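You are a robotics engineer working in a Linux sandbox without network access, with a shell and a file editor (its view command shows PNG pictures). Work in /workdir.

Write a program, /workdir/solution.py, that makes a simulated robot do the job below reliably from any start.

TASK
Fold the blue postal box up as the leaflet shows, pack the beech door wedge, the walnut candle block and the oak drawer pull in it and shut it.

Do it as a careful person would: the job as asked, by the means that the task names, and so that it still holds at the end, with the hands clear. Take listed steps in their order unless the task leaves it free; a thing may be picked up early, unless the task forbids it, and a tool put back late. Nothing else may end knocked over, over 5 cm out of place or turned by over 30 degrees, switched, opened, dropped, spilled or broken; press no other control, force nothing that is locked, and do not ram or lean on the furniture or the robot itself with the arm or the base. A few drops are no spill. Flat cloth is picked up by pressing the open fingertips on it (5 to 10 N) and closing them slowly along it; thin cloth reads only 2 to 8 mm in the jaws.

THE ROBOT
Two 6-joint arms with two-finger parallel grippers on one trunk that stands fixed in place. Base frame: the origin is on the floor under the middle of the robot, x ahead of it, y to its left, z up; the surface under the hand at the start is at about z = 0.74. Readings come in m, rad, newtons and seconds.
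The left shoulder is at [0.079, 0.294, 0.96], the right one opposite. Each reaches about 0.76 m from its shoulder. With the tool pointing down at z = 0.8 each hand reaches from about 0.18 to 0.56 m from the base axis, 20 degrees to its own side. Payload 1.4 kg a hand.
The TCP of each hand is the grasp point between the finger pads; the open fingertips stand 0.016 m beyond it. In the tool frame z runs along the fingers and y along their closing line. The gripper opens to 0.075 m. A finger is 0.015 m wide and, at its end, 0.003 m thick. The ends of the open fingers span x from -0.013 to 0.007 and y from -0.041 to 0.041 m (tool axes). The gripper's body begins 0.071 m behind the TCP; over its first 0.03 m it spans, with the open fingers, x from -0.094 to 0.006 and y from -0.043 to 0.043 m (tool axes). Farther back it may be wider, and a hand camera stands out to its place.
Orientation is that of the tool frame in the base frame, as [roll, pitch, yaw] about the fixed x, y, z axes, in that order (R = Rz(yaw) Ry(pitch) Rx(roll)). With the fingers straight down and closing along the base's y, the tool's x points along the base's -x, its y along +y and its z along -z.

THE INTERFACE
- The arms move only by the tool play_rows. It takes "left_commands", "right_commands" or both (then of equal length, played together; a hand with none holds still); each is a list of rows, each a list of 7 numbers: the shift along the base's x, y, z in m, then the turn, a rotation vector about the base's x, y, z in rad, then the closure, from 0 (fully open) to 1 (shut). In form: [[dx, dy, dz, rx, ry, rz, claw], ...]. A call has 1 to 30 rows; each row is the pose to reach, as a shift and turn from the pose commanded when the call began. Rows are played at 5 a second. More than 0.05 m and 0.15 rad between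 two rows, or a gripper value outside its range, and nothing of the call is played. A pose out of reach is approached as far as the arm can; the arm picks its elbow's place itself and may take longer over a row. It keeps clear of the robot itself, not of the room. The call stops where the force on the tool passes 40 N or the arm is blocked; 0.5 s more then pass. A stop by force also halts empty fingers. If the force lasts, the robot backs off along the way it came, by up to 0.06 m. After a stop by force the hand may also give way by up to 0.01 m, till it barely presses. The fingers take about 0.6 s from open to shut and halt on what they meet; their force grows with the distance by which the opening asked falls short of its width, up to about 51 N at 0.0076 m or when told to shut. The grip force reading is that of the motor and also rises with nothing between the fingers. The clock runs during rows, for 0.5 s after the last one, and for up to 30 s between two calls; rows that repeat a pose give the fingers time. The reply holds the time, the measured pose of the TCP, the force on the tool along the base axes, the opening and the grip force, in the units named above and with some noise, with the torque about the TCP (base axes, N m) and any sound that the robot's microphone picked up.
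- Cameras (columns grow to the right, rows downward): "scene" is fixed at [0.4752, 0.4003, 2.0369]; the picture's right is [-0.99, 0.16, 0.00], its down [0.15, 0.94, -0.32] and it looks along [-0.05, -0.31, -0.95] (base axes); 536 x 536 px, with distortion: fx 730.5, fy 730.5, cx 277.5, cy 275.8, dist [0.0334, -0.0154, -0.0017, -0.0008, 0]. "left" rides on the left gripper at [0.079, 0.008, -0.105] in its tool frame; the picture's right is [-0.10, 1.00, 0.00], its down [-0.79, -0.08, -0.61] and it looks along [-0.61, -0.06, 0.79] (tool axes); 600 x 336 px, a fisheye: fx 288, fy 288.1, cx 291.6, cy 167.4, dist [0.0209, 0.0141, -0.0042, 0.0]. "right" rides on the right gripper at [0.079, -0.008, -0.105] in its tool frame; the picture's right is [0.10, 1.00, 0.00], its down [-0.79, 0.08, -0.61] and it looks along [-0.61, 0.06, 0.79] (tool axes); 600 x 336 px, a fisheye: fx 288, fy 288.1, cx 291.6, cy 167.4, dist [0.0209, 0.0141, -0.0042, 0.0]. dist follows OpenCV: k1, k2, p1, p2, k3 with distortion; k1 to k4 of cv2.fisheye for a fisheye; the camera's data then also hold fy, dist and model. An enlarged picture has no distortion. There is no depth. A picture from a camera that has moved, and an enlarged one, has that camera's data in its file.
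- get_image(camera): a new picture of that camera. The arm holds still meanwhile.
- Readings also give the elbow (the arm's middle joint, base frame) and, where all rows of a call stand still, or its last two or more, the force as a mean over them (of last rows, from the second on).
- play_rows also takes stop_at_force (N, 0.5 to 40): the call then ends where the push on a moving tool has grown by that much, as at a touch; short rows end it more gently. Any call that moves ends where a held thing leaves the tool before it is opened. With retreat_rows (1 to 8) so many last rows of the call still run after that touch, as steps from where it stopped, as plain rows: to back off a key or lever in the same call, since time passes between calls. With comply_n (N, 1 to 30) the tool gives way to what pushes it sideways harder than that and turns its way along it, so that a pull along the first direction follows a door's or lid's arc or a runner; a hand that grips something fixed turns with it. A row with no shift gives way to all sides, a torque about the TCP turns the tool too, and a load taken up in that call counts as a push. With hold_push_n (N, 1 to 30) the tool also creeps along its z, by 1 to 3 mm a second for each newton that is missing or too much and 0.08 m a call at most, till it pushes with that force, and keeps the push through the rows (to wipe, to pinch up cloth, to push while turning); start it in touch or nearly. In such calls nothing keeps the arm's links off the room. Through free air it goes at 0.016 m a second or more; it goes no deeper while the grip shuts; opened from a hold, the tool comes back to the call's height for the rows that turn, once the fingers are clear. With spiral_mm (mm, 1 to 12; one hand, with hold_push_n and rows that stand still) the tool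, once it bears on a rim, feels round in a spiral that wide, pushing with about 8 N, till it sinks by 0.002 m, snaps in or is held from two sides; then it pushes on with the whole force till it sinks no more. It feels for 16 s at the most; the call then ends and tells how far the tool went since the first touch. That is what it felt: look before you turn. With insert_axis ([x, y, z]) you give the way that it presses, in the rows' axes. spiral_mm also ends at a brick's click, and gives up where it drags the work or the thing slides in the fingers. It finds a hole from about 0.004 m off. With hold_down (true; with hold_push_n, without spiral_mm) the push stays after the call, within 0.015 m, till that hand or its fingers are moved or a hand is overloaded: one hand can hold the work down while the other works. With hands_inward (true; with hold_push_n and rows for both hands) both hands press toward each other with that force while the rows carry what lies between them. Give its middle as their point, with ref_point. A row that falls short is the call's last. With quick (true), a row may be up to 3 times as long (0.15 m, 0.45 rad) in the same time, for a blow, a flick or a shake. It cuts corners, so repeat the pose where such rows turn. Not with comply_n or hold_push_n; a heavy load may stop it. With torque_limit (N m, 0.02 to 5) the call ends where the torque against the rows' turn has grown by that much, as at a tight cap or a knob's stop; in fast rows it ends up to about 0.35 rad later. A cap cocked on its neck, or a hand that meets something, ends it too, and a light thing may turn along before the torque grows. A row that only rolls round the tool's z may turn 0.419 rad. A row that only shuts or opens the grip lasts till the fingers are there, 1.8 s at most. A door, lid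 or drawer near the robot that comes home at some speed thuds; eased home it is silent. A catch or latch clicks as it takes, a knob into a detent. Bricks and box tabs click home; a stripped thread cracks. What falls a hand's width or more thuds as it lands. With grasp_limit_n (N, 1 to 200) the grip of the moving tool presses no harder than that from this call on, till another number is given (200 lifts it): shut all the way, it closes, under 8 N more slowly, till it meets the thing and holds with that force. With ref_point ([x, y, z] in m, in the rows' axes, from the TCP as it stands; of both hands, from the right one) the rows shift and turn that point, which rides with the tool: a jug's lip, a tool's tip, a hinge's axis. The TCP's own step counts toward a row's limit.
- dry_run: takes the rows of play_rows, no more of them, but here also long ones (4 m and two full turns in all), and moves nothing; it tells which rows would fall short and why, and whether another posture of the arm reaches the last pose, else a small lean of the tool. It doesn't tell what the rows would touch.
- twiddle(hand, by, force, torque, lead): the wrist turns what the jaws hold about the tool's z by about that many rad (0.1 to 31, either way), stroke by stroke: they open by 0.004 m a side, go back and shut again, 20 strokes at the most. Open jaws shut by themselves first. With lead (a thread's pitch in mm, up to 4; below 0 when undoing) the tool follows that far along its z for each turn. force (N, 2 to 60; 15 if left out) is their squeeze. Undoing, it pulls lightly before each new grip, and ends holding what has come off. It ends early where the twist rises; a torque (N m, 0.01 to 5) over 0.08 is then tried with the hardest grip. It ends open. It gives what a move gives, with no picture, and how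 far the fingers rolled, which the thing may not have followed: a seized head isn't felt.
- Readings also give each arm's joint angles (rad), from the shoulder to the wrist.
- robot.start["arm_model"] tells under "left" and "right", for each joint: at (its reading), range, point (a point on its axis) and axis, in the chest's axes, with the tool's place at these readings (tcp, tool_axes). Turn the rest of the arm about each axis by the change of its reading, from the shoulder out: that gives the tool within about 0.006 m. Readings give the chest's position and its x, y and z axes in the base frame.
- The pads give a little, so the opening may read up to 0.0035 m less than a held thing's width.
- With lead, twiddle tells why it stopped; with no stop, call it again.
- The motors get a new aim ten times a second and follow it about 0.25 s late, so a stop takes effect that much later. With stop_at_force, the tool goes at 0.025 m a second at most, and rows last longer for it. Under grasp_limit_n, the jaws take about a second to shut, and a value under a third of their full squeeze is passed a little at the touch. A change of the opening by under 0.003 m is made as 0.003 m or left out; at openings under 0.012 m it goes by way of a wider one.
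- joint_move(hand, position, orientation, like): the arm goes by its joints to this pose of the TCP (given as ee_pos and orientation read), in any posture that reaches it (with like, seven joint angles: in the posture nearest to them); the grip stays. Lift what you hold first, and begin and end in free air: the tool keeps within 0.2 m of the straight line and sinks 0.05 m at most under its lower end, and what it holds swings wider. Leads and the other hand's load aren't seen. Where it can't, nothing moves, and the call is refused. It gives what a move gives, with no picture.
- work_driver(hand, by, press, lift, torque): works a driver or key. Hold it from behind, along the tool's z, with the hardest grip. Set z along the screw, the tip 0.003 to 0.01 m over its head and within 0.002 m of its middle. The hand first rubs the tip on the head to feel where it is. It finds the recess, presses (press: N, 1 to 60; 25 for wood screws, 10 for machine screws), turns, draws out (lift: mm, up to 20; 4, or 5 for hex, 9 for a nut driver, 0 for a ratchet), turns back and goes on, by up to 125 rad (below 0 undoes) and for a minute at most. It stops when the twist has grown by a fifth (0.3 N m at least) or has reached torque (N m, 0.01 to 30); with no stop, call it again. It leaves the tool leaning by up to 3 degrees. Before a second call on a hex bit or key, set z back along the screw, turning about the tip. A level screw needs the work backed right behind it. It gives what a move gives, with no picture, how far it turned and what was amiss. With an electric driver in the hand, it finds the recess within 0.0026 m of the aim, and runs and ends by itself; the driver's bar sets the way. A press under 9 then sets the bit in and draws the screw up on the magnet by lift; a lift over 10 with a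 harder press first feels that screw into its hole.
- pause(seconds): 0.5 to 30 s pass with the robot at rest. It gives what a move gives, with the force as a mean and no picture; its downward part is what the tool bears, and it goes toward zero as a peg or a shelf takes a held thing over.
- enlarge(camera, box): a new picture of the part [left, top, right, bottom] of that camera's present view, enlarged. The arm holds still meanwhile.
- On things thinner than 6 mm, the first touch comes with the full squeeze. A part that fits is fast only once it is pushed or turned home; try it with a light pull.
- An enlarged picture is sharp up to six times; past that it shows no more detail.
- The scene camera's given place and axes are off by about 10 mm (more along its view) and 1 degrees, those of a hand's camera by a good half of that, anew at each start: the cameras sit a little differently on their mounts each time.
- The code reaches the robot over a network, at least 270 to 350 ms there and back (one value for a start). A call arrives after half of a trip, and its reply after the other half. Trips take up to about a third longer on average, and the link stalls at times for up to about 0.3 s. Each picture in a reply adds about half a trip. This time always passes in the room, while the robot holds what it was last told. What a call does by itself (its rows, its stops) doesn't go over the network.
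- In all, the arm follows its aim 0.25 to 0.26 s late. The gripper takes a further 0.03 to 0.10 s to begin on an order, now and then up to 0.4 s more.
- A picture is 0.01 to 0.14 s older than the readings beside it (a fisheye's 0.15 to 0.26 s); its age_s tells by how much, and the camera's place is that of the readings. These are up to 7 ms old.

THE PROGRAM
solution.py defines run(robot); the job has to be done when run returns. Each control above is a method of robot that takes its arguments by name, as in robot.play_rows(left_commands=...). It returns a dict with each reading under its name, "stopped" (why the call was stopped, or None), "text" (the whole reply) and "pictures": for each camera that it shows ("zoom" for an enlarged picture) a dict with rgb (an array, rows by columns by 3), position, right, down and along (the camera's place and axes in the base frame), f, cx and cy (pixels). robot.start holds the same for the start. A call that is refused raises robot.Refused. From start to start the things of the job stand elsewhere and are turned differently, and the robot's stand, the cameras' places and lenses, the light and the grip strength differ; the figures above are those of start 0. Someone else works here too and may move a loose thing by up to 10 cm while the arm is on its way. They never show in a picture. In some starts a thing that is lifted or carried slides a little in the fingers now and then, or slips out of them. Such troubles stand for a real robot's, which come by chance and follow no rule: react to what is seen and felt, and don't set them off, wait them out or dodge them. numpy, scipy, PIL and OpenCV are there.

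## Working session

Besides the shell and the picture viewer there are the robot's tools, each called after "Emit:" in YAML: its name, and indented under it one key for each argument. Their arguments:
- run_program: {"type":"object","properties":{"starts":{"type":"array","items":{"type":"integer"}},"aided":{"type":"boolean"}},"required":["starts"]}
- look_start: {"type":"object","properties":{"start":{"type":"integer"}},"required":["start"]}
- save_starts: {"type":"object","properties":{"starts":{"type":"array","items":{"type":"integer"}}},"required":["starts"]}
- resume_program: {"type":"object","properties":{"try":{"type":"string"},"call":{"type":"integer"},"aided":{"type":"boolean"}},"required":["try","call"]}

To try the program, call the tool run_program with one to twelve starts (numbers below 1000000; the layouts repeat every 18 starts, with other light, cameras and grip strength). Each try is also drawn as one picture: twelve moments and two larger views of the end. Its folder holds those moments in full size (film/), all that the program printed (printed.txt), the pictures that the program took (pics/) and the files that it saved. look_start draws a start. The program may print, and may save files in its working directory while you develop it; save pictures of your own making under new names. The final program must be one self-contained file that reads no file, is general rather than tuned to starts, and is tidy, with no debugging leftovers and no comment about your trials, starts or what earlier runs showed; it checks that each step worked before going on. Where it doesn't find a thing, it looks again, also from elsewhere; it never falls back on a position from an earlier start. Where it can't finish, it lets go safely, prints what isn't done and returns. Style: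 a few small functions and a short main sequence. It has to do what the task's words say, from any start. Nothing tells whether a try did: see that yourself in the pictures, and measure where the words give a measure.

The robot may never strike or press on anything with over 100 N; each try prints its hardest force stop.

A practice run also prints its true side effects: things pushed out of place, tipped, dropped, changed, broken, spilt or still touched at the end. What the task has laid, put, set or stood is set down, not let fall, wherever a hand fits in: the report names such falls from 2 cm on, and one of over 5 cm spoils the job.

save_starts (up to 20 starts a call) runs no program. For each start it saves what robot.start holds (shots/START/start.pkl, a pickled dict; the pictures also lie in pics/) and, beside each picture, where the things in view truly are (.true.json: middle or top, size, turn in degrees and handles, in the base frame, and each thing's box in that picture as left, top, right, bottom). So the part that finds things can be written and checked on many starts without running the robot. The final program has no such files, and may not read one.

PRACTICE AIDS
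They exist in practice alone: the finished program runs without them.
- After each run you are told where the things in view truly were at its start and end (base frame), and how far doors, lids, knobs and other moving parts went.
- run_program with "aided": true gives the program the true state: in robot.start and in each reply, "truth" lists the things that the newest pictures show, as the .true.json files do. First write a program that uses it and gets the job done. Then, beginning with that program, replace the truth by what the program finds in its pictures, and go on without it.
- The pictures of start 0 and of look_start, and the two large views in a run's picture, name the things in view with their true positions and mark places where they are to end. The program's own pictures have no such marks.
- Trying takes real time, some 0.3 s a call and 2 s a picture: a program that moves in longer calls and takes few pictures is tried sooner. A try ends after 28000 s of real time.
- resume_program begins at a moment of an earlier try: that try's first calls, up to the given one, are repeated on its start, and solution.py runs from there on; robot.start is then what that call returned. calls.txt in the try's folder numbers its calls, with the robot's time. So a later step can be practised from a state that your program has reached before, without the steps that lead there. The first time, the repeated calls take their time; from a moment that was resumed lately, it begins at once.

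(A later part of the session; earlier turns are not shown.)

```bash
cd /workdir; cat src/m_lid.py src/dev.py
```

```text
# ---------------------------------------------------------------- the back wall and the lid

SHUT = {"back": rad(88), "lid": rad(93), "flap": rad(86), "wing+": rad(92), "wing-": rad(92)}


class Closer:
    """The hand that takes the lid over, leaning back; places are those of its front finger, from the back wall's crease."""

    def __init__(self, yaw, pitch, along):
        self.R, self.along, self.cost = leaning(yaw, 0, rad(31)) @ about(1, pitch), along, abs(pitch) / 150 + abs(along) / 30

    def stroke(self, box, points, widths=0, pushes=(0, 0, 0)):
        return stroke(box.crease("back"), self.R, np.array(points) + self.along * Y + corner_drop(self.R) * Z, widths, pushes, 0.07, -X)

    def lifting(self, box, angles, width, back=0, pull=0):
        """The jaws stand astride the flap and take the lid's end up."""
        angles, back = np.broadcast_arrays(np.atleast_1d(angles), back)
        R = about(1, -0.6 * angles) @ self.R
        points = arc(0.204, angles, self.along) - R[:, :, 2] * (0.018 + back[:, None])
        return stroke(box.crease("back"), R, points, width, arc(pull, angles + 0.6), 0.08)

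    def freeing(self, box):
        return self.lifting(box, rad(32), 0.036, [0, 0, 0, 0.045])

    def raising(self, box):
        """From behind the lid's end to the back wall, which it pushes upright."""
        points = np.array([[235, 0, 75], [200, 0, 70], [150, 0, 110], [95, 0, 150], [45, 0, 150], [20, 0, 100], [3, 0, 45], [3, 0, 45]]) / 1e3
        return self.stroke(box, points, 0, np.outer([0, 0, 1, 1, 1.5, 2.5, 4, 4], -X))

    def leaving(self, box):
        return self.stroke(box, np.array([[30, 0, 70], [80, 0, 120], [150, 0, 140], [175, 0, 165]]) / 1e3)

    def pushing(self, box, angles, offset=0):
        """Behind the lid, with the back wall and the lid together bent so far."""
        angles = np.atleast_1d(angles)
        r = np.interp(angles, rad([45, 75, 100, 135, 145, 180]), [0.158, 0.138, 0.135, 0.074, 0.061, 0.058])
        points = arc(0.051, np.minimum(angles, np.pi / 2)) + arc(r, angles) + arc(0.004, angles - np.pi / 2)
        return self.stroke(box, points - np.outer(np.interp(angles, rad([45, 75]), [0.018, 0]), Z) + offset,
                           np.interp(angles, rad([100, 135]), [0, 0.073]), arc(np.interp(angles, rad([110, 135]), [1.5, 0]), angles + np.pi / 2))

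    def on_lid(self, box, x, z, pushes=(0, 0, 0)):
        """The front finger is on the lid, and the other one behind the back wall."""
        return self.stroke(box, [x, 0, z], 0.073, pushes)


CLOSERS = [Closer(*how) for how in product((np.pi / 2, -np.pi / 2), rad([0, 15, -15, 30, -30]), (0, 0.03, -0.03))]


def back_task(box):
    holds = presses([[u, v, CARD] for v in (0.02, -0.01) for u in (0, 0.025, -0.025)])
    start = box.angles["back"]
    return Task([Work([c.lifting(box, start, 0.036, 0.05), c.lifting(box, [start, rad(35), rad(68)], 0.02), c.freeing(box),
                       c.raising(box), c.leaving(box)], holds, -HOLD * Z, c.cost, c) for c in CLOSERS], family("back"), [{"back": a} for a in rad([30, 60, 90])], 0.003)


def raise_back(bench):
    """Takes the lid's end up by the flap, then pushes the back wall upright."""
    plan = bench.plan(back_task(bench.box))
    arm, closer = plan.arm, plan.work.how
    bench.begin(plan)
    box, start = bench.box, bench.box.angles["back"]
    bench.expect("back", rad(32), rad(-2), rad(50))
    bench.do(arm, closer.lifting(box, start, 0.036, [0.025, 0]), hold=HOLD)
    bench.hands.grip(arm, 0)
    bench.do(arm, closer.lifting(box, np.linspace(start, rad(68), 8)[1:], 0, pull=2), hold=HOLD)
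    bench.do(arm, closer.lifting(box, rad([60, 50, 40, 32]), 0), hold=HOLD)
    bench.do(arm, closer.freeing(box), hold=HOLD)
    bench.look(arm)
    if bench.box.angles["back"] < rad(22):
        raise Failed("the back wall doesn't come up")
    bench.expect("back", rad(40), rad(20), rad(60))
    bench.do(arm, closer.raising(bench.box), hold=HOLD)
    bench.do(arm, closer.leaving(bench.box), hold=HOLD)
    bench.end(plan)


def tucking(box, R, along, x, z, push=0):
    """The upper finger of the hand that leans out over the front wall, in the frame of that wall's crease."""
    return stroke(box.crease("front"), R, np.array([x, along, z]) + corner_drop(R) * Z, 0.01, -push * X, 0.08, -X)


def shut_task(box):
    turns = [leaning(yaw, 0, lean) @ about(1, pitch) for lean, pitch, yaw in product(rad([40, 32]), rad([0, 15, -15, 30, -30]), rad([90, -90]))]
    holds = np.array([tucking(box, R, along, -0.006, 0.0535).poses[0] for along in (0, 0.025, -0.025) for R in turns])
    return Task([Work([c.pushing(box, box.angles["back"] + box.angles["lid"], [0.04, 0, 0]), c.pushing(box, rad([75, 100, 120, 135, 156, 180]))],
                      holds, -HOLD * Z, c.cost, c) for c in CLOSERS],
                family("back"), [{"back": a, "lid": b} for a, b in rad([[60, 0], [90, 0], [90, 22], [90, 45]])], 0.003)


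def lower_lid(bench, plan, tuck):
    """Takes the lid over till the flap hangs just before the front wall; gives how much higher the hand has to aim."""
    box, arm, closer, tucker = bench.box, plan.arm, plan.work.how, bench.hands.other(plan.arm)
    start = box.angles["back"] + box.angles["lid"]
    for angles in np.array_split(np.linspace(start, rad(135), 10), 4):
        bench.do(arm, closer.pushing(box, angles), hold=HOLD)
    offset = np.zeros(3)
    for k, point in enumerate(np.array([[-47, 0, 96], [-48, 0, 86], [-50, 0, 81.5]]) / 1e3):
        if k == 1:
            bench.do(tucker, chain(tuck(-0.006, 0.0535), tuck(-0.003, 0.06), tuck(0.03, 0.075), tuck(0.045, 0.095)))
        bench.do(arm, closer.on_lid(box, *(point + offset)[::2]), hold=HOLD * (k == 0))
        offset += 0.7 * (point - bench.place(arm, "back", -1)) * [1, 0, 1]
    return offset[2]


def tuck_flap(bench, plan, tuck, offset):
    """One hand pushes the flap in behind the front wall, while the other one presses the lid down."""
    box, arm, closer, tucker = bench.box, plan.arm, plan.work.how, bench.hands.other(plan.arm)
    for x, z, push in ((0.01, 0.093, 1), (-0.005, 0.085, 3), (-0.013, 0.083, 3.5), (-0.014, 0.083, 4)):
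        bench.do_both({tucker: tuck(x, z, push), arm: closer.on_lid(box, -0.061, 0.0815 + offset, -X)})
        offset += 0.6 * (0.0815 - bench.place(arm, "back", -1)[2])
    for low, z, press in ((0.072, 0.077, 1), (0.061, 0.072, 2), (0.061, 0.066, 5), (0.061, 0.063, 8), (0.061, 0.063, 11)):
        bench.do_both({tucker: tuck(-0.013, low, 4), arm: closer.on_lid(box, -0.061, z + offset, -X - press * Z)})
        if bench.place(arm, "back", -1)[2] < 0.066:
            break
    bench.do_both({tucker: tuck(0.01, 0.08), arm: closer.on_lid(box, -0.059, 0.063 + offset, -X - press * Z)})
    bench.do(tucker, tuck(0.04, 0.11))
    bench.do(arm, closer.on_lid(box, -0.059, 0.054, -14 * Z))
    bench.hands.wait(5)
    bench.do(arm, chain(closer.on_lid(box, -0.055, 0.065), closer.on_lid(box, -0.02, 0.13)))


def shut_lid(bench):
    plan = bench.plan(shut_task(bench.box))
    bench.begin(plan, 0.01)
    hold = inv(bench.box.crease("front")) @ plan.hold
    tuck = partial(tucking, bench.box, hold[:3, :3], hold[1, 3])
    bench.guesses = [SHUT] + [{"back": a, "lid": b} for a in rad(np.arange(40, 68, 2)) for b in rad(np.arange(30, 60, 2.5))]
    tuck_flap(bench, plan, tuck, lower_lid(bench, plan, tuck))
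    bench.box = bench.box.folded({name: SHUT[name] for name in ("back", "lid")})
    bench.look(bench.hands.other(plan.arm))
    if bench.box.angles["back"] + bench.box.angles["lid"] < rad(172):
        raise Failed("the lid doesn't stay shut")


# ---------------------------------------------------------------- DEV
import pickle, time, os, traceback
np.set_printoptions(precision=3, suppress=True, linewidth=220)
_DEV = dict(calls=0, t=0.0, truth={}, last=None, G=None, seen=set(), help=True, dump=True, notes=True, t0=time.time())
def log(*a):
    line = f"[{_DEV['calls']} {_DEV['t']:.0f}s] " + " ".join(f"{x:.3f}" if isinstance(x, float) else str(x) for x in a)
    with open("log.txt", "a") as f: f.write(line + "\n")
_NAMES = {'right side':'side+','left side':'side-','right front ear':'front ear+','left front ear':'front ear-','right back ear':'back ear+','left back ear':'back ear-',
 'front wall':'front','wall top':'rim','inner wall':'inner','back wall':'back','lid':'lid','lid flap':'flap','right lid wing':'wing+','left lid wing':'wing-'}
class Spy:
    def __init__(s, robot):
        s.r = robot; s.start = robot.start; s.Refused = robot.Refused; s.note(robot.start)
    def note(s, r):
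        _DEV['t'] = r.get('t', _DEV['t']); _DEV['last'] = {k: v for k, v in r.items() if k != 'pictures'}
        _DEV['seen'] = set()
        for t in r.get('truth') or []:
            n = t['name'].replace('blue postal box ', ''); n = _NAMES.get(n, n); _DEV['truth'][n] = t; _DEV['seen'].add(n)
    def __getattr__(s, n):
        def f(**k):
            if _DEV['t'] - _DEV.get('step_t', 0) > 520: raise RuntimeError('dev cap')
            try: r = getattr(s.r, n)(**k)
            except s.Refused as e: _DEV['calls'] += 1; log('REFUSED', n, e); raise
            _DEV['calls'] += 1; s.note(r)
            ex = [l for l in r['text'].split('\n') if not l.startswith(('left', 'right', 't:', 'taken', 'chest', 'stops so')) or 'short' in l]
            if any(ex) and n not in ('enlarge', 'get_image'): log('TEXT', ex)
            if n == 'joint_move': log('joint_move', k['hand'])
            return r
        return f
def tr(*names):
    T = _DEV['truth']; b = T.get('blue postal box')
    if not b: return ''
    now = {n: round(T[n]['now'], 1 if n in ('rim', 'inner') and T['inner']['now'] > 95 else None) for n in PANELS if n in T and 'inner' in T or n in T and n != 'rim'}; now['box'] = (*np.round(np.array(b['centre'][:2])*1e3).astype(int).tolist(), b['yaw'], b['tilt'])
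    old = _DEV.get('told', {}) if not names else {}; _DEV['told'] = now
    return " ".join(f"{n.replace(' ear','E')}={v}{'' if n in _DEV['seen'] or n == 'box' else '?'}" for n, v in now.items() if v != old.get(n, 0))
def true_box():
    T = _DEV['truth']; b = T['blue postal box']
    ang = {n: rad(T[n]['now']) for n in PANELS if n in T}
    x0 = np.r_[b['centre'][:2], rad(b['yaw'])]
    m = Box(np.eye(4), ang); P = [np.zeros(2)]; Q = [b['centre'][:2]]
    for n in PANELS:
        if n in T and n in _DEV['seen'] and 'pivot' in T[n] and n[:4] != 'wing' and 'ear' not in n and abs(m.crease(n)[2,3]) < .003:
            P.append(m.crease(n)[:2, 3]); Q.append(T[n]['pivot'][:2])
    P = np.c_[np.array(P), np.zeros(len(P))]
    x = least_squares(lambda x: np.r_[(apply(flat_pose(*x), P)[:, :2] - Q).ravel(), (x[2]-x0[2])*.05], x0).x
    return Box(flat_pose(*x), ang)
def true_items():
    G = np.eye(4) if _DEV['G'] is None else _DEV['G']
    return {n.split()[0]: G @ flat_pose(*t['centre'][:2], rad(t['yaw'])) for n, t in _DEV['truth'].items() if n.split()[0] in SIZES}
def keep(name, B):
    r = B.hands.robot; B.hands.robot = None
    pickle.dump((_DEV, B, {c: r.start['pictures'][c] for c in r.start['pictures']}), open(f"ck_{name}.pkl", "wb")); B.hands.robot = r
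    log("CHECKPOINT", name, "call", _DEV['calls'], 'real %.0f' % (time.time() - _DEV['t0']), tr(1))
class _U(pickle.Unpickler):
    def find_class(s, m, n):
        return globals()[n] if n in globals() and isinstance(globals()[n], type) and not m.startswith(('numpy', 'scipy')) else super().find_class(m, n)
def load(path, robot):
    d, B, pics = _U(open(path, "rb")).load(); _DEV.update({k: v for k, v in d.items() if k not in ('help', 'dump', 'notes', 't0')})
    for a in B.hands.arms: a.error = np.vstack([a.error, np.zeros((6 - len(a.error), 6))])
    B.hands.robot = Spy(robot); B.hands.robot.start = dict(robot.start, pictures=pics)
    return B
def publish():
    import sys, types
    m = types.ModuleType(Arm.__module__); m.__dict__.update(globals()); sys.modules[Arm.__module__] = m
def describe(plan):
    if plan.arm is None: return ''
    d=lambda T: "p%s cam %.0f lean %.0f to %.0f" % (np.round(T[:3,3]*1e3), np.degrees(azimuth(T[:3,0])), np.degrees(np.arccos(-T[2,2])), np.degrees(azimuth(-T[:3,2])))
    return plan.arm.side + ' ' + d(plan.work.strokes[0].poses[0]) + ('' if plan.hold is None else ' HOLD ' + d(plan.hold))
def _note(B, arm, s):
    p = apply(inv(B.box.T), arm.tip()[:3, 3])
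    F = inv(B.box.T) @ arm.tip(arm.q - .12 * (arm.aim - arm.q), arm.way)
    if _DEV['notes']: log('  at', np.round(p*1e3).astype(int), 'off', np.round((p - s.poses[-1][:3, 3])*1e3).astype(int), 'flex', np.round((F[:3, 3] - s.poses[-1][:3, 3])*1e3).astype(int),
        np.round(np.degrees(turn_of(F[:3, :3] @ s.poses[-1][:3, :3].T))).astype(int), 'F', np.round(arm.force @ B.box.T[:3, :3]).astype(int), 'w%.0f' % (arm.width*1e3), tr())
_do, _both, _look, _track, _fit_item, _slide, _calibrate = Bench.do, Bench.do_both, Bench.look, track, fit_item, slide, calibrate
def do_(B, arm, s, **k):
    r = _do(B, arm, s, **k); _note(B, arm, s); return r
def both_(B, strokes):
    _both(B, strokes)
    for arm, s in strokes.items(): _note(B, arm, s)
def raw(v): return (v.picture, v.T, v.doubt)
def truth_now():
    if 'blue postal box' not in _DEV['truth'] or _DEV['G'] is None: return None
    b = true_box(); return Box(_DEV['G'] @ b.T, b.angles)
def track(views, box, guesses):
    t = time.process_time(); r = _track(views, box, guesses)
    _DEV['tracked'] = ([raw(v) for v in views], box, guesses, r, time.process_time() - t); return r
def look_(B, arm=None):
    _DEV['seen_any'] = set(); prior = B.box
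    try: moved = _look(B, arm)
    finally:
        T = truth_now(); views, box, guesses, (got, share), secs = _DEV.pop('tracked')
        if _DEV['dump']: pickle.dump((views, box, guesses, T, _DEV['seen'], got, share), open('look_%04d.pkl' % _DEV['calls'], 'wb'))
    if T is None:
        log('look share %.2f moved %.0f' % (share, moved*1e3), ' '.join('%s=%.0f' % (n.replace(' ear','E'), np.degrees(a)) for n, a in B.box.angles.items() if abs(a - _DEV.get('shown', {}).get(n, 0)) > rad(2))); _DEV['shown'] = dict(B.box.angles)
        return moved
    e = place_of(inv(T.T) @ B.box.T); bad = {n: np.degrees(B.box.angles[n] - T.angles[n]) for n in NAMES[1:] if n in _DEV['seen']}
    far = np.abs(e * [1, 1, .1]).max() > .005 or any(abs(v) > (20 if n in ('rim', 'inner') else 8) for n, v in bad.items())
    log('LOOK' if far else 'look', 'share %.2f %.1fs moved %.0f err %.1f %.1f %.1f' % (share, secs, moved*1e3, e[0]*1e3, e[1]*1e3, np.degrees(e[2])),
        ' '.join('%s%+.0f' % (n.replace(' ear','E')+':', v) for n, v in bad.items() if abs(v) > (8 if n in ('rim', 'inner') else 2.5)), '|', tr())
    if far and _DEV['help']:
        B.box = Box(T.T, B.box.angles | {n: T.angles[n] for n in bad})
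        moved = np.abs(apply(inv(prior.T) @ T.T, prior.corners()) - prior.corners()).max()
    return moved
def fit_item(views, name, middle, span, taken=()):
    r = _fit_item(views, name, middle, span, taken); T = true_items().get(name)
    if _DEV['G'] is not None and (len(views) > 1 or views[0].picture['f'] > 1000):
        if _DEV['dump']: pickle.dump(([raw(v) for v in views], name, middle, span, taken, T, r), open('item_%04d.pkl' % _DEV['calls'], 'wb'))
        if T is not None: log('   item err', name, np.round(place_of(inv(T) @ r[0]) * [1e3, 1e3, 57.3]), [(t['centre'][2], t.get('tilt')) for n, t in _DEV['truth'].items() if n.startswith(name)])
    return r
_fit_arms = fit_arms
def fit_arms(tours, blank):
    if _DEV['dump']: pickle.dump((tours, blank), open('tours_%04d.pkl' % _DEV['calls'], 'wb'))
    return _fit_arms(tours, blank)
def slide(B, goal):
    log('SLIDE from', place_of(B.box.T) * [1, 1, 57.3], 'to', place_of(goal) * [1, 1, 57.3]); _DEV['slides'] = _DEV.get('slides', 0) + 1
    _slide(B, goal); log('slid', place_of(inv(goal) @ B.box.T) * [1e3, 1e3, 57.3])
Bench.do, Bench.do_both, Bench.look = do_, both_, look_
_print = print
def print(*a): log('PRINT', *a)
def steps(B, first, last=99):
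    for k, (what, step) in list(enumerate(STEPS))[first:last + 1]:
        log('STEP', k, what); _DEV['step_t'] = _DEV['t']
        if not attempt(B, step): log('FAILED', what); return False
        if k == 0 and 'blue postal box' in _DEV['truth']:
            _DEV['G'] = B.box.T @ inv(true_box().T); log('G', place_of(inv(true_box().T) @ B.box.T) * [1e3, 1e3, 57.3], {n: np.round(place_of(inv(true_items().get(n, T)) @ T) * [1e3, 1e3, 57.3]) for n, T in B.items.items()})
        keep(str(k), B)
    if last > 10: B.let_go(); B.hands.picture('scene'); log('DONE', tr(1))
    return True
def auto(robot, more=99, last=99):
    import glob, re
    if robot.start['t'] < 1: return steps(Bench(Spy(robot)), 0, min(more - 1, last))
    for f in sorted(glob.glob('/workdir/runs/*/log.txt'))[::-1]:
        for t, k in re.findall(r' (\d+)s\] CHECKPOINT (\d+)', open(f).read()):
            if abs(int(t) - robot.start['t']) < 3:
                path = f.replace('log.txt', 'ck_%s.pkl' % k); B = _U(open(path, 'rb')).load()[1]
                if all(np.abs(np.array(robot.start[a.side + '_joint angles'])[JOINTS] - a.q).max() < .01 for a in B.hands.arms):
                    B = load(path, robot); log('RESUMED', path); return steps(B, int(k) + 1, min(int(k) + more, last))
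    log('no checkpoint')
def run(robot):
    publish()
    try: main(robot)
    except Exception: log(traceback.format_exc()); _print(traceback.format_exc()[-400:])
def why(arm, T, width, push, things, panels):
    q, margin = arm.solve(T); aim = q + arm.strain(q, push)
    balls, aimed = arm_balls(arm, q, width), arm_balls(arm, aim, width)
    lim = np.minimum(q - arm.range[:, 0], arm.range[:, 1] - q)
    parts = dict(joint=(np.minimum.reduce([margin, arm.margin(aim), 2.25 - q[..., 2]]) - .03) / 10, card=np.minimum(gaps(balls, panels), over_table(balls))[..., TIPS:].min(-1) + .004,
        things=gaps(balls, things).min(-1) - .008, chest=gaps(aimed, [CHEST]).min(-1) - .008, give=(0.135 - np.linalg.norm(aimed[0][..., 0, :] - balls[0][..., 0, :], axis=-1)) / 2)
    k = min(parts, key=lambda k: parts[k].min()); i = parts[k].argmin()
    return '%s %.0f@%d%s' % (k, parts[k].min() * 1e3, i, ' j%d' % (lim[i].argmin() + 1 if lim[i].min() < .2 else 0) if k == 'joint' else '')
def whys(B, task, T=None, top=6):
    box = Box(B.box.T if T is None else T, B.box.angles); poses, widths, pushes = joined(task.works); out = []
    for arm in B.hands.arms:
        for k, w in enumerate(task.works):
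            out.append((why(arm, box.T @ poses[k], widths[k], wrench(pushes[k], box.T[:3, :3]), B.things(), box.blocks(set(PANELS) - set(task.moving))), arm.side[0], k))
    return sorted(out, key=lambda o: -float(o[0].split()[1].split('@')[0]))[:top]
```

```bash
cd /workdir; cat src/c_cam.py src/e_see.py
```

```text
# ---------------------------------------------------------------- cameras

def camera_pose(picture):
    axes = np.array([picture["right"], picture["down"], picture["along"]]).T
    return pose(Rotation.from_matrix(axes).as_matrix(), picture["position"])


def project(picture, T, points):
    """Pixels of points for the picture's camera standing at T."""
    p = (points - T[:3, 3]) @ T[:3, :3]
    k, model = picture.get("dist"), picture.get("model")
    x, y = p[..., 0] / np.maximum(p[..., 2], 1e-3), p[..., 1] / np.maximum(p[..., 2], 1e-3)
    if model == "fisheye":
        r = np.hypot(p[..., 0], p[..., 1]) + 1e-12
        t = np.minimum(np.arctan2(r, p[..., 2]), 1.6)
        s = t * np.polyval([k[3], k[2], k[1], k[0], 1], t * t) / r
        x, y = p[..., 0] * s, p[..., 1] * s
    elif k is not None:
        r2 = np.minimum(x * x + y * y, 1.0)
        s = np.polyval([k[4], k[1], k[0], 1], r2)
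        x, y = (x * s + 2 * k[2] * x * y + k[3] * (r2 + 2 * x * x),
                y * s + k[2] * (r2 + 2 * y * y) + 2 * k[3] * x * y)
    return np.stack([picture["f"] * x + picture["cx"], picture.get("fy", picture["f"]) * y + picture["cy"]], -1)


def sample(image, pixels):
    return map_coordinates(image, [pixels[..., 1], pixels[..., 0]], order=1, cval=np.nan)


def ramp(values, low, high):
    return np.clip((values - low) / (high - low), 0, 1)


def blurred(image, by):
    return cv2.GaussianBlur(image, (0, 0), by)


class View:
    """A picture's colours, the true pose of its camera, and the doubt of that pose (m, rad)."""

    def __init__(self, picture, T, doubt=(0.002, 0.005)):
        self.picture, self.T, self.doubt = picture, T, doubt
        r, g, b = self.colours = cv2.split(blurred(picture["rgb"].astype(np.float32), 0.7))
        self.blue, self.hue = b - r, (b - r) / (b + r + 30)
        self.card = ramp(self.hue, 0.13, 0.22) - ramp(self.hue, -0.03, -0.1)      # 1 on blue, -1 on wood, 0 on grey
        self.yellow, self.brown = (g - b) / (g + b + 200), 100 * (r - g) / (g + 30) ** 2

    def read(self, image, points):
        return sample(image, project(self.picture, self.T, points))

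    def grain(self, points):
        """The size of a pixel at some points."""
        return np.linalg.norm(points - self.T[:3, 3], axis=-1) / self.picture["f"]

    def across(self, points, along, outward):
        """The way out over edges, square to them and to the line of sight."""
        across = unit(np.cross(points - self.T[:3, 3], along))
        return across * np.sign((across * outward).sum(-1, keepdims=True))


# ---------------------------------------------------------------- finding things on the table

TABLE_MIDDLE, TABLE_SPAN = np.array([0.52, 0, 0]), np.array([0.42, 0.66, np.pi])


def grid(span, step):
    return np.stack(np.meshgrid(*[d * np.arange(-round(s / d), round(s / d) + 1) for s, d in zip(span, step)]), -1).reshape(-1, 3)


def search(score, places, step, rounds=4, keep=6):
    """The place (x, y, yaw) with the best score, sought on ever finer grids round the best of some places."""
    for k in range(1, rounds + 2):
        scores = np.concatenate([score(flat_pose(*part.T)) for part in np.array_split(places, len(places) // 4000 + 1)])
        best = places[np.argsort(-scores)[:keep]]
        places = np.unique((best[:, None] + grid(np.ones(3), np.ones(3)) * step / 2 ** k).reshape(-1, 3).round(5), axis=0)
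    return flat_pose(*best[0]), scores.max()


def place_of(T):
    return np.r_[T[:2, 3], azimuth(T[:3, 0])]


def find_box(views, box, middle=TABLE_MIDDLE, span=TABLE_SPAN):
    """Where a box folded like this one covers the most blue and the least wood."""
    flat = np.stack(np.meshgrid(np.arange(-0.13, 0.14, 0.026), np.arange(-0.18, 0.33, 0.025), 0), -1).reshape(-1, 3)
    points = np.vstack([apply(inv(box.T) @ T, flat[(flat[:, :2] @ sides[:, :2].T < sides[:, 2]).all(1)])
                        for T, sides in zip(box.frames(), BOUNDS)])

    def score(T):
        return sum(np.nansum(view.read(view.card, apply(T, points)), -1) for view in views) / len(points)
    step = np.array([0.03, 0.03, rad(12)])
    T, share = search(score, middle + grid(span, step), step)
    return Box(T, box.angles) if share > 0.2 else None


LEAFLET_FACE = pose(about(0, -rad(30)))
DRAWINGS = np.array([[x, 0, z] for z in (0.14, 0.225) for x in (-0.152, -0.051, 0.051, 0.152)] + [[-0.101, 0, 0.05], [0.101, 0, 0.05]])


def find_leaflet(view):
    """The block that the leaflet's stand fills, if it is found by the bluish drawings on its face."""
    drawings = apply(LEAFLET_FACE, DRAWINGS)
    paper = apply(LEAFLET_FACE, DRAWINGS[:, None] + [[-0.04, 0, 0.038], [0.04, 0, 0.038], [-0.048, 0, -0.035], [0.048, 0, -0.035]])
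    hue = blurred(view.hue, 0.008 / view.grain(flat_pose(*TABLE_MIDDLE)[:3, 3]))

    def score(T):
        around = view.read(hue, apply(T, paper.reshape(-1, 3))).reshape(len(T), -1, 4)
        stands_out = view.read(hue, apply(T, drawings)) - np.sort(around, -1)[..., 2]
        return np.nansum(stands_out.clip(-0.05, [0.12] * 8 + [0.4] * 2), -1)
    step = np.array([0.025, 0.025, rad(8)])
    places = TABLE_MIDDLE + grid(TABLE_SPAN + [0.06, 0.1, 0], step) + 0.15 * X
    facing = ((view.T[:3, 3] - flat_pose(*places.T)[:, :3, 3]) * (flat_pose(*places.T) @ LEAFLET_FACE)[:, :3, 1]).sum(1) < 0
    T, match = search(score, places[facing], step, keep=20)
    log("leaflet", place_of(T), match)
    return [(T @ LEAFLET_FACE, np.array([-0.215, 0, 0]), np.array([0.215, 0.17, 0.305]))] if match > 0.5 else []


SIZES = {"beech": (0.1, 0.032, 0.028), "walnut": (0.054, 0.054, 0.028), "oak": (0.1, 0.022, 0.028)}
CUBE = np.array([[x, y, z] for x in (-0.5, 0.5) for y in (-0.5, 0.5) for z in (0, 1)])
CUBE_EDGES = np.array([(a, a + d) for a in range(8) for d in (1, 2, 4) if not a & d])


def item_corners(name):
    corners = CUBE * SIZES[name]
    if name == "beech":
        corners[[5, 7], 2] = 0.005
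    if name == "oak":
        corners[::2, 2] = 0.013
    return corners


def item_match(view, name, T):
    """How well an item's outline at poses T parts its colour from the ground: 1 at the best."""
    corners = apply(T, item_corners(name))
    a, b = corners[:, CUBE_EDGES[:, 0]], corners[:, CUBE_EDGES[:, 1]]
    across = np.cross(a - view.T[:3, 3], b - view.T[:3, 3])
    sides = across @ np.swapaxes(corners - view.T[:3, 3], 1, 2)
    outward = (sides.max(-1) < 1e-9) * 1.0 - (sides.min(-1) > -1e-9)
    length = np.linalg.norm(across, axis=-1) * np.abs(outward)
    order = np.argsort(-length)[:, :7, None]
    a, b, across = (np.take_along_axis(v, order, 1)[:, :, None] for v in (a, b, unit(across) * outward[..., None]))
    points = a + (b - a) * np.linspace(0.12, 0.88, 5)[:, None]
    across = across * np.maximum(1.3 * view.grain(points), 0.0015)[..., None]
    image = view.brown if name == "walnut" else view.yellow
    inner, outer = view.read(image, points - across), view.read(image, points + across).clip(0)
    step = np.tanh(4 * (inner - outer) / (np.abs(inner) + outer + 0.03))
    length = np.take_along_axis(length, order[..., 0], 1)
    return (np.nan_to_num(step).mean(-1) * length).sum(-1) / (np.where(np.isnan(step), 0.3, 1).mean(-1) * length).sum(-1)


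def past_walls(view, box, point):
    """The view, with the colours of wood left out where the box's panels stand before a point."""
    for k, T in enumerate(box.frames()):
        if np.prod(apply(inv(T), [point + 0.014 * Z, view.T[:3, 3]])[:, 2]) < 0:
            shape = np.int32(hull(project(view.picture, view.T, apply(T, EDGES[OWNERS == k, :3]))))
            for image in (view.yellow, view.brown):
                cv2.fillConvexPoly(image, shape, np.nan)
    return view


def fit_item(views, name, middle, span, taken=()):
    """The pose within a span of some place, and off the blocks taken, at which an item matches the views best, and its match in each."""
    step = np.array([0.006, 0.006, rad(12)])
    places = middle + grid(np.minimum(span, [1, 1, np.pi / {"beech": 1, "oak": 2, "walnut": 4}[name]]), step)
    places = places[gaps((flat_pose(*places.T)[:, :3, 3], 0), taken) > 0.008]
    T, _ = search(lambda T: sum(item_match(view, name, T) for view in views), places, step, 3, 20)
    return T, [item_match(view, name, T[None])[0] for view in views]


def like_wood(name, lighter, redder, yellower):
    """How like an item's wood a colour is that differs so much from the bench round it, in logarithms."""
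    if name == "walnut":
        return ramp(lighter, -0.25, -0.5) * ramp(redder, 0, 0.08)
    if name == "oak":
        return ramp(lighter, -0.9, -0.5) * ramp(yellower, 0.2, 0.35)
    return ramp(lighter, 0.08, 0.25) * ramp(yellower - 0.4 * redder, 0, 0.06) * ramp(yellower + 0.5 * redder, 0.42, 0.3)


def from_above(view, height):
    """Points of a level plane over the table, their lightness, redness and yellowness, and which have the bench's colour."""
    x, y = np.meshgrid(*[np.arange(m - s, m + s, 0.004) for m, s in zip(TABLE_MIDDLE[:2], TABLE_SPAN + 0.06)])
    top = np.stack([x, y, TABLE + height + 0 * x], -1)
    r, g, b = (np.log(np.nan_to_num(view.read(colour, top)) + 2) for colour in view.colours)
    bench = (np.abs(r - g - 0.18) < 0.12) & (np.abs(g - b - 0.21) < 0.13) & (np.abs(r - 2 * g + b + 0.02) < 0.1)
    return top, np.stack([g, r - g, g - b], -1), np.float32(bench & (g > np.median(np.r_[g[bench], 5]) - 0.45))


def hull(points):
    return cv2.convexHull(np.float32(points[:, :2]))[:, 0].astype(float)


def inside(polygon, points):
    """How far points lie inside a convex polygon."""
    inward = unit(np.roll(polygon, -1, 0) - polygon)[:, ::-1] * [-1, 1]
    return (points[..., :2] @ inward.T - (polygon * inward).sum(1)).min(-1)


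def find_table(view, known):
    """The outline of the table round some points that are known to be on it."""
    top, _, bench = from_above(view, 0)
    within = inside(hull(known), top)
    broad = (blurred(bench, 2.5) > 0.85) & (within > -0.13)
    labels = cv2.connectedComponents(np.uint8(broad | (within > 0)))[1]
    return cv2.approxPolyDP(np.float32(hull(top[labels == labels.flat[within.argmax()]])), 0.004, True)[:, 0].astype(float)


def spot_item(view, name, taken):
    """The pose of an item on the bench, off the blocks taken, or None."""
    top, tones, bench = from_above(view, 0.02)
    share = blurred(bench, 12)
    ground = blurred(tones * bench[..., None], 12) / (share[..., None] + 1e-6)
    alike = like_wood(name, *cv2.split(tones - ground)) * (tones[..., 1] + tones[..., 2] > 0.2)
    likely = (blurred(alike, 3) - 1.6 * blurred(alike, 14)) * ramp(share, 0.15, 0.45) * (gaps((top, 0), taken) > 0.012)
    found = []
    for _ in range(3):
        spot, strength = top[np.unravel_index(likely.argmax(), likely.shape)], likely.max()
        likely[np.linalg.norm(top - spot, axis=-1) < 0.07] = 0
        T, (match,) = fit_item([view], name, spot * [1, 1, 0], [0.024, 0.024, np.pi])
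        found.append((strength * match, T))
    log("item", name, np.round([f[0] for f in found], 2))
    score, T = max(found, key=lambda f: f[0])
    return T if score > 0.1 else None


# ---------------------------------------------------------------- following the box

def outline(view, box, names):
    """Points of these panels' edges where a view should show blue card end: their places, the way out, their panels."""
    frames = box.frames()
    eye = apply(inv(frames), view.T[None, :3, 3])[:, 0]
    face = CARD * (eye[:, 2] > CARD / 2)
    picked = np.isin(OWNERS, [NAMES.index(name) for name in names])
    edges, owners = EDGES[picked], OWNERS[picked]
    T = frames[owners]
    points = apply(T, np.c_[edges[:, :2], face[owners]][:, None])[:, 0]
    outward = (T[:, :3, :3] @ edges[:, 3:6, None])[..., 0]
    across = view.across(points, np.cross(T[:, :3, 2], outward), outward)
    grain, sight = view.grain(points), view.T[:3, 3] - points

    def card_behind(aside):
        """How far behind each point the line of sight a little beside it first meets card."""
        rays = apply(inv(frames), points + aside * grain[:, None] * across) - eye[:, None]
        share = (face - eye[:, 2])[:, None] / (rays[..., 2] + 1e-12)
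        met = (((eye[:, None] + share[..., None] * rays)[..., :2] @ np.swapaxes(BOUNDS[..., :2], 1, 2)) < BOUNDS[:, None, :, 2]).all(-1)
        return (np.where(met & (share > 0), share, np.inf).min(0) - 1) * np.linalg.norm(sight, axis=1)
    inner, outer = card_behind(-2.5), card_behind(2.5)
    strip = edges[:, 6] * CARD * (outward * unit(sight)).sum(1) / grain
    clear = (inner > -0.008) & np.isfinite(inner) & (np.isinf(outer) | (outer > 0.008) & (strip > 2))
    clear &= np.isfinite(view.read(view.hue, points))
    return points[clear], across[clear] * grain[clear, None], owners[clear]


def blue_ends(view, points, across, reach):
    """How many pixels beyond each point the blue ends; nan where it doesn't within reach."""
    steps = np.arange(-reach - 3, reach + 3.01, 0.5)
    pixels = project(view.picture, view.T, points[:, None] + across[:, None] * steps[:, None])
    blue, hue = sample(view.blue, pixels), sample(view.hue, pixels)
    before, fall, after = (blue[:, k:k - 12] - blue[:, k + 4:k - 8] for k in (3, 4, 5))
    ends = (hue[:, 1:-11] > 0.14) & (np.minimum(hue[:, 9:-3], hue[:, 11:-1]) < -0.02) & (fall > 6) & (fall >= before) & (fall > after)
    offsets = np.where(ends, steps[6:-6] + 0.25 * (before - after) / np.minimum(before - 2 * fall + after, -1e-6), np.inf)
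    nearest = offsets[np.arange(len(points)), np.abs(offsets).argmin(1)]
    return np.where(np.isfinite(nearest), nearest, np.nan)


def fit_box(views, box, spread, reaches, names=NAMES):
    """Moves the box (x, y, yaw), its creases and the cameras, each by about its spread, till edges and pictures agree.

    Gives the box, the views, the covariance of all these figures, and each edge point's panel and misfit."""
    spread = np.r_[spread, np.repeat([view.doubt for view in views], 3)]
    x, seen, now = np.zeros(len(spread)), [copy(view) for view in views], box
    for reach in reaches:
        creases = np.array([now.T @ now.crease(name) for name in NAMES[1:]])
        rows, offsets, panels = [], [], []
        for k, view in enumerate(seen):
            points, across, owners = outline(view, now, names)
            pull, cameras = across / (across ** 2).sum(1, keepdims=True), np.zeros((len(points), len(views), 6))
            cameras[:, k] = -np.c_[pull, np.cross(points - view.T[:3, 3], pull)]
            folds = -(np.cross(points[:, None] - creases[:, :3, 3], pull[:, None]) * creases[:, :3, 1]).sum(-1) * MOVES[owners]
            rows.append(np.c_[pull[:, :2], np.cross(points - now.T[:3, 3], pull)[:, 2], folds, cameras.reshape(-1, 6 * len(views))])
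            offsets.append(blue_ends(view, points, across, reach))
            panels.append(owners)
        rows, offsets = np.vstack(rows), np.concatenate(offsets)
        misfit = offsets
        for _ in range(5):
            weights = np.nan_to_num(1 / (1 + (4 * misfit / reach) ** 2)) / max(1, reach / 3) ** 2
            doubt = inv((rows.T * weights) @ rows + np.diag(spread ** -2.0))
            change = doubt @ ((rows.T * weights) @ np.nan_to_num(offsets) - x / spread ** 2)
            misfit = offsets - rows @ change
        x += change
        now = Box(flat_pose(*place_of(box.T) + x[:3]), {name: box.angles[name] + by for name, by in zip(NAMES[1:], x[3:])})
        for view, first, by in zip(seen, views, x[2 + len(NAMES):].reshape(-1, 6)):
            view.T = pose(turn(by[3:]) @ first.T[:3, :3], first.T[:3, 3] + by[:3])
    return now, seen, doubt, np.concatenate(panels), misfit


def sight_blank(view, blank):
    """The true pose of a camera that sees the flat blank, and the root of its certainty; None if nothing fits."""
    rough = find_box([view], blank, place_of(blank.T), [0.06, 0.06, rad(12)])
    if rough is None:
        return None
    _, (seen,), doubt, _, misfit = fit_box([view], rough, np.full(2 + len(NAMES), 1e-6), (24, 16, 10, 6, 4, 3, 2))
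    log("sight", len(misfit), (np.abs(misfit) < 1).sum(), np.nanmedian(np.abs(misfit)))
    if (np.abs(misfit) < 1).sum() < 50 or np.nanmedian(np.abs(misfit)) > 0.4:
        return None
    axes = np.kron(np.eye(2), seen.T[:3, :3])
    doubt = axes.T @ doubt[-6:, -6:] @ axes * 0.5 + np.diag(np.repeat([0.0005, 0.002], 3) ** 2)
    return blank.T @ inv(rough.T) @ seen.T, np.linalg.cholesky(inv(doubt)).T


def edge_match(views, box, names):
    """How many points of these panels' edges the views bear out, less some for those they speak against."""
    total = 0
    for view in views:
        points, across, _ = outline(view, box, names)
        inner, outer = (view.read(view.card, points + side * across) for side in (-4, 3))
        off = blue_ends(view, points, across, 3)
        total += np.where(np.isnan(off), -0.4 * ((inner < -0.5) | (outer > 0.5)), 1 - (off / 4) ** 2).sum()
    return total


def track(views, box, guesses):
    """The box as the views show it, and the share of its edges that fit; guesses tell at what other angles it may be."""
    unsure = {name for guess in guesses for name in guess}
    moving = {name for crease in unsure for name in family(crease)}
    spread = np.r_[0.015, 0.015, 0.08, [rad(4 if abs(box.angles[name]) > 0.08 or name in unsure else 0.7) for name in NAMES[1:]]]
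    now, seen = fit_box(views, box, np.r_[spread[:3], spread[3:] / 3], (24, 14, 8, 5), set(NAMES) - moving)[:2]
    now = now.folded(max(guesses, default={}, key=lambda guess: edge_match(seen, now.folded(guess), moving)
                         - 2 * sum(abs(guess[name] - box.angles[name]) for name in guess)))
    now, _, _, _, misfit = fit_box(views, now, spread, (8, 5, 3, 2))
    return now, (np.abs(misfit) < 1.5).sum() / (len(misfit) + 30)


# ---------------------------------------------------------------- measuring the arms

FINGER_ENDS = np.array([[0.0055, -0.039, -0.002], [0.0055, 0.039, -0.002]])


def fingertip_pixels(arm, pictures):
    """The open fingers' grey ends, which stay put while blue card and wood move behind them."""
    colour = np.percentile([np.abs(p["rgb"][..., 2] - p["rgb"][..., 0].astype(float)) for p in pictures], 70, axis=0)
    ends = []
    for x, y in project(pictures[0], arm.mount, FINGER_ENDS).astype(int):
        patch = cv2.resize(colour[y - 30:y + 40, x - 35:x + 35], None, fx=4, fy=4, interpolation=cv2.INTER_CUBIC)
        _, labels, stats, _ = cv2.connectedComponentsWithStats(np.uint8(patch < np.percentile(patch, 60) / 2))
        rows, columns = np.nonzero(labels == 1 + stats[1:, 4].argmax())
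        top = rows < rows.min() + 6
        ends.append([x - 35 + (columns[top].mean() + 0.5) / 4 - 0.5, y - 30 + rows.min() / 4 - 0.5])
    return np.array(ends)


def fit_arms(tours, blank):
    """The blank's pose and the arms' errors with which all their views of it agree, and the mean misfit."""
    def misfit(x):
        seen_from = inv(flat_pose(*x[:3]))
        out = [x[3:], (x[:3] - blank) / [0.04, 0.04, 0.05]]
        for (arm, (sights, picture, pixels)), error in zip(tours.items(), x[3:].reshape(-1, 6, 6) * ARM_SPREAD):
            q, way, seen, root = (np.array(column) for column in zip(*sights))
            mount = arm.mount @ small_pose(error[2])
            off = inv(seen) @ seen_from @ arm.tip(q, way, error) @ mount
            out.append((root @ np.c_[off[:, :3, 3], turn_of(off[:, :3, :3])][..., None]).ravel())
            out.append((project(picture, mount, FINGER_ENDS) - pixels).ravel() / 0.4)
        return np.concatenate(out)
    x, scale = np.r_[blank, np.zeros(36 * len(tours))], np.r_[0.01, 0.01, 0.02, np.ones(36 * len(tours))]
    for loss in ("soft_l1", "cauchy"):
        fit = least_squares(misfit, x, loss=loss, f_scale=2.5, max_nfev=20, x_scale=scale)
        x = fit.x
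    log("fit", fit.cost, len(fit.fun), fit.x[:3], np.abs(fit.fun).max(), np.flatnonzero(np.abs(fit.fun) > 4))
    return flat_pose(*fit.x[:3]), fit.x[3:].reshape(-1, 6, 6) * ARM_SPREAD, fit.cost / len(fit.fun)
```

```bash
cd /workdir; cat my/off.py; cat my/mock_all.sh my/last.sh my/r.sh my/p.sh my/g.sh; ls runs | tail -20; du -sh runs; df -h . | tail -1
```

```text
"""offline: exec the sources, then a snippet"""
import os,sys,numpy as np
os.makedirs('/tmp/mock',exist_ok=True); os.chdir('/tmp/mock')
import glob
src=''.join(open(f).read() for f in sorted(glob.glob('/workdir/src/[a-z]_*.py')))+open('/workdir/src/dev.py').read()+open('/workdir/my/vv.py').read()+open('/workdir/my/mock.py').read()
open('/tmp/mock/all.py','w').write(src)
G={'__name__':'<run_path>'}; exec(compile(src,'/tmp/mock/all.py','exec'),G)
G['print']=print; G['log']=lambda *a:print(*[('%.3f'%x if isinstance(x,float) else x) for x in a]); G['publish']()
exec(compile(open('/workdir/'+sys.argv[1]).read() if len(sys.argv)>1 else sys.stdin.read(),'snip','exec'),G)
#!/bin/bash
cd /workdir; python3 my/off.py my/m2.py 0 1 2 3 4 5 6 7 8 > /tmp/m_a.txt 2>&1 &
python3 my/off.py my/m2.py 9 10 11 12 13 14 15 16 17 > /tmp/m_b.txt 2>&1; wait; cat /tmp/m_a.txt /tmp/m_b.txt | sed -E "${1:-s/x/x/}" | cut -c1-330
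#!/bin/bash
d=$(ls -d /workdir/runs/* | sort | tail -1); grep -Ev "route|RESUMED|STEP|joint_move" $d/log.txt | sed 's/flex \[[^]]*\] \[[^]]*\] //; s/  */ /g; s/\[ /[/g; s/ [0-9]*s\]/]/; s/frontE/fE/g; s/backE/bE/g; s/ HOLD.*//; s/share //; s/(the readings.*//' | cut -c1-${1:-150} | head -${2:-80}
#!/bin/bash
# usage: r.sh run step [nlines] [skip] : terse log of a step
awk -v k="STEP $2" -v n=${3:-30} -v s=${4:-0} 'index($0,k){f=1} f && !/route|joint_move| bend |STEP/{if(++c>s) print; if(c>=n) exit}' /workdir/runs/$1/log.txt | sed -e 's/np.float64//g; s/array//g; s/  */ /g; s/\[ /[/g; s/ [0-9]*s\]/]/; s/\.0, 0)/)/; s/flex \[[^]]*\] \[[^]]*\] //; s/the force on the tool passed its limit at/force/; s/(the readings.*//; s/share //; s/frontE/fE/g; s/backE/bE/g; s/ HOLD.*//' | cut -c1-${5:-120}
#!/bin/bash
# usage: p.sh dir from to [width] [exclude]
awk -v a=$2 -v b=$3 '{c=substr($1,2)+0} c>=a && c<=b' /workdir/runs/$1/log.txt | grep -Ev "${5:-route|joint_move}" | sed -e 's/np.float64//g; s/array//g; s/  */ /g; s/\[ /[/g; s/ [0-9]*s\]/]/; s/\.0, 0)/)/; s/the force on the tool passed its limit at/force/; s/(the readings.*//; s/share //' | cut -c1-${4:-170}
#!/bin/bash
# usage: g.sh nruns pattern [width] [tail]
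for d in $(ls -d /workdir/runs/* | sort | tail -$1); do echo "== $(basename $d)"; grep -E "$2" $d/log.txt | sed -e 's/np.float64//g; s/array//g; s/  */ /g; s/\[ /[/g' | cut -c1-${3:-200} | tail -${4:-60}; done
061_start5
061_start6
061_start7
061_start8
061_start9
062_start1
062_start11
062_start12
062_start14
062_start17
062_start2
062_start3
062_start4
062_start5
062_start7
062_start8
062_start9
063_start3
064_start3
065_start3
7.4G	runs
/dev/vda        252G  9.0G   73G  12% /
```

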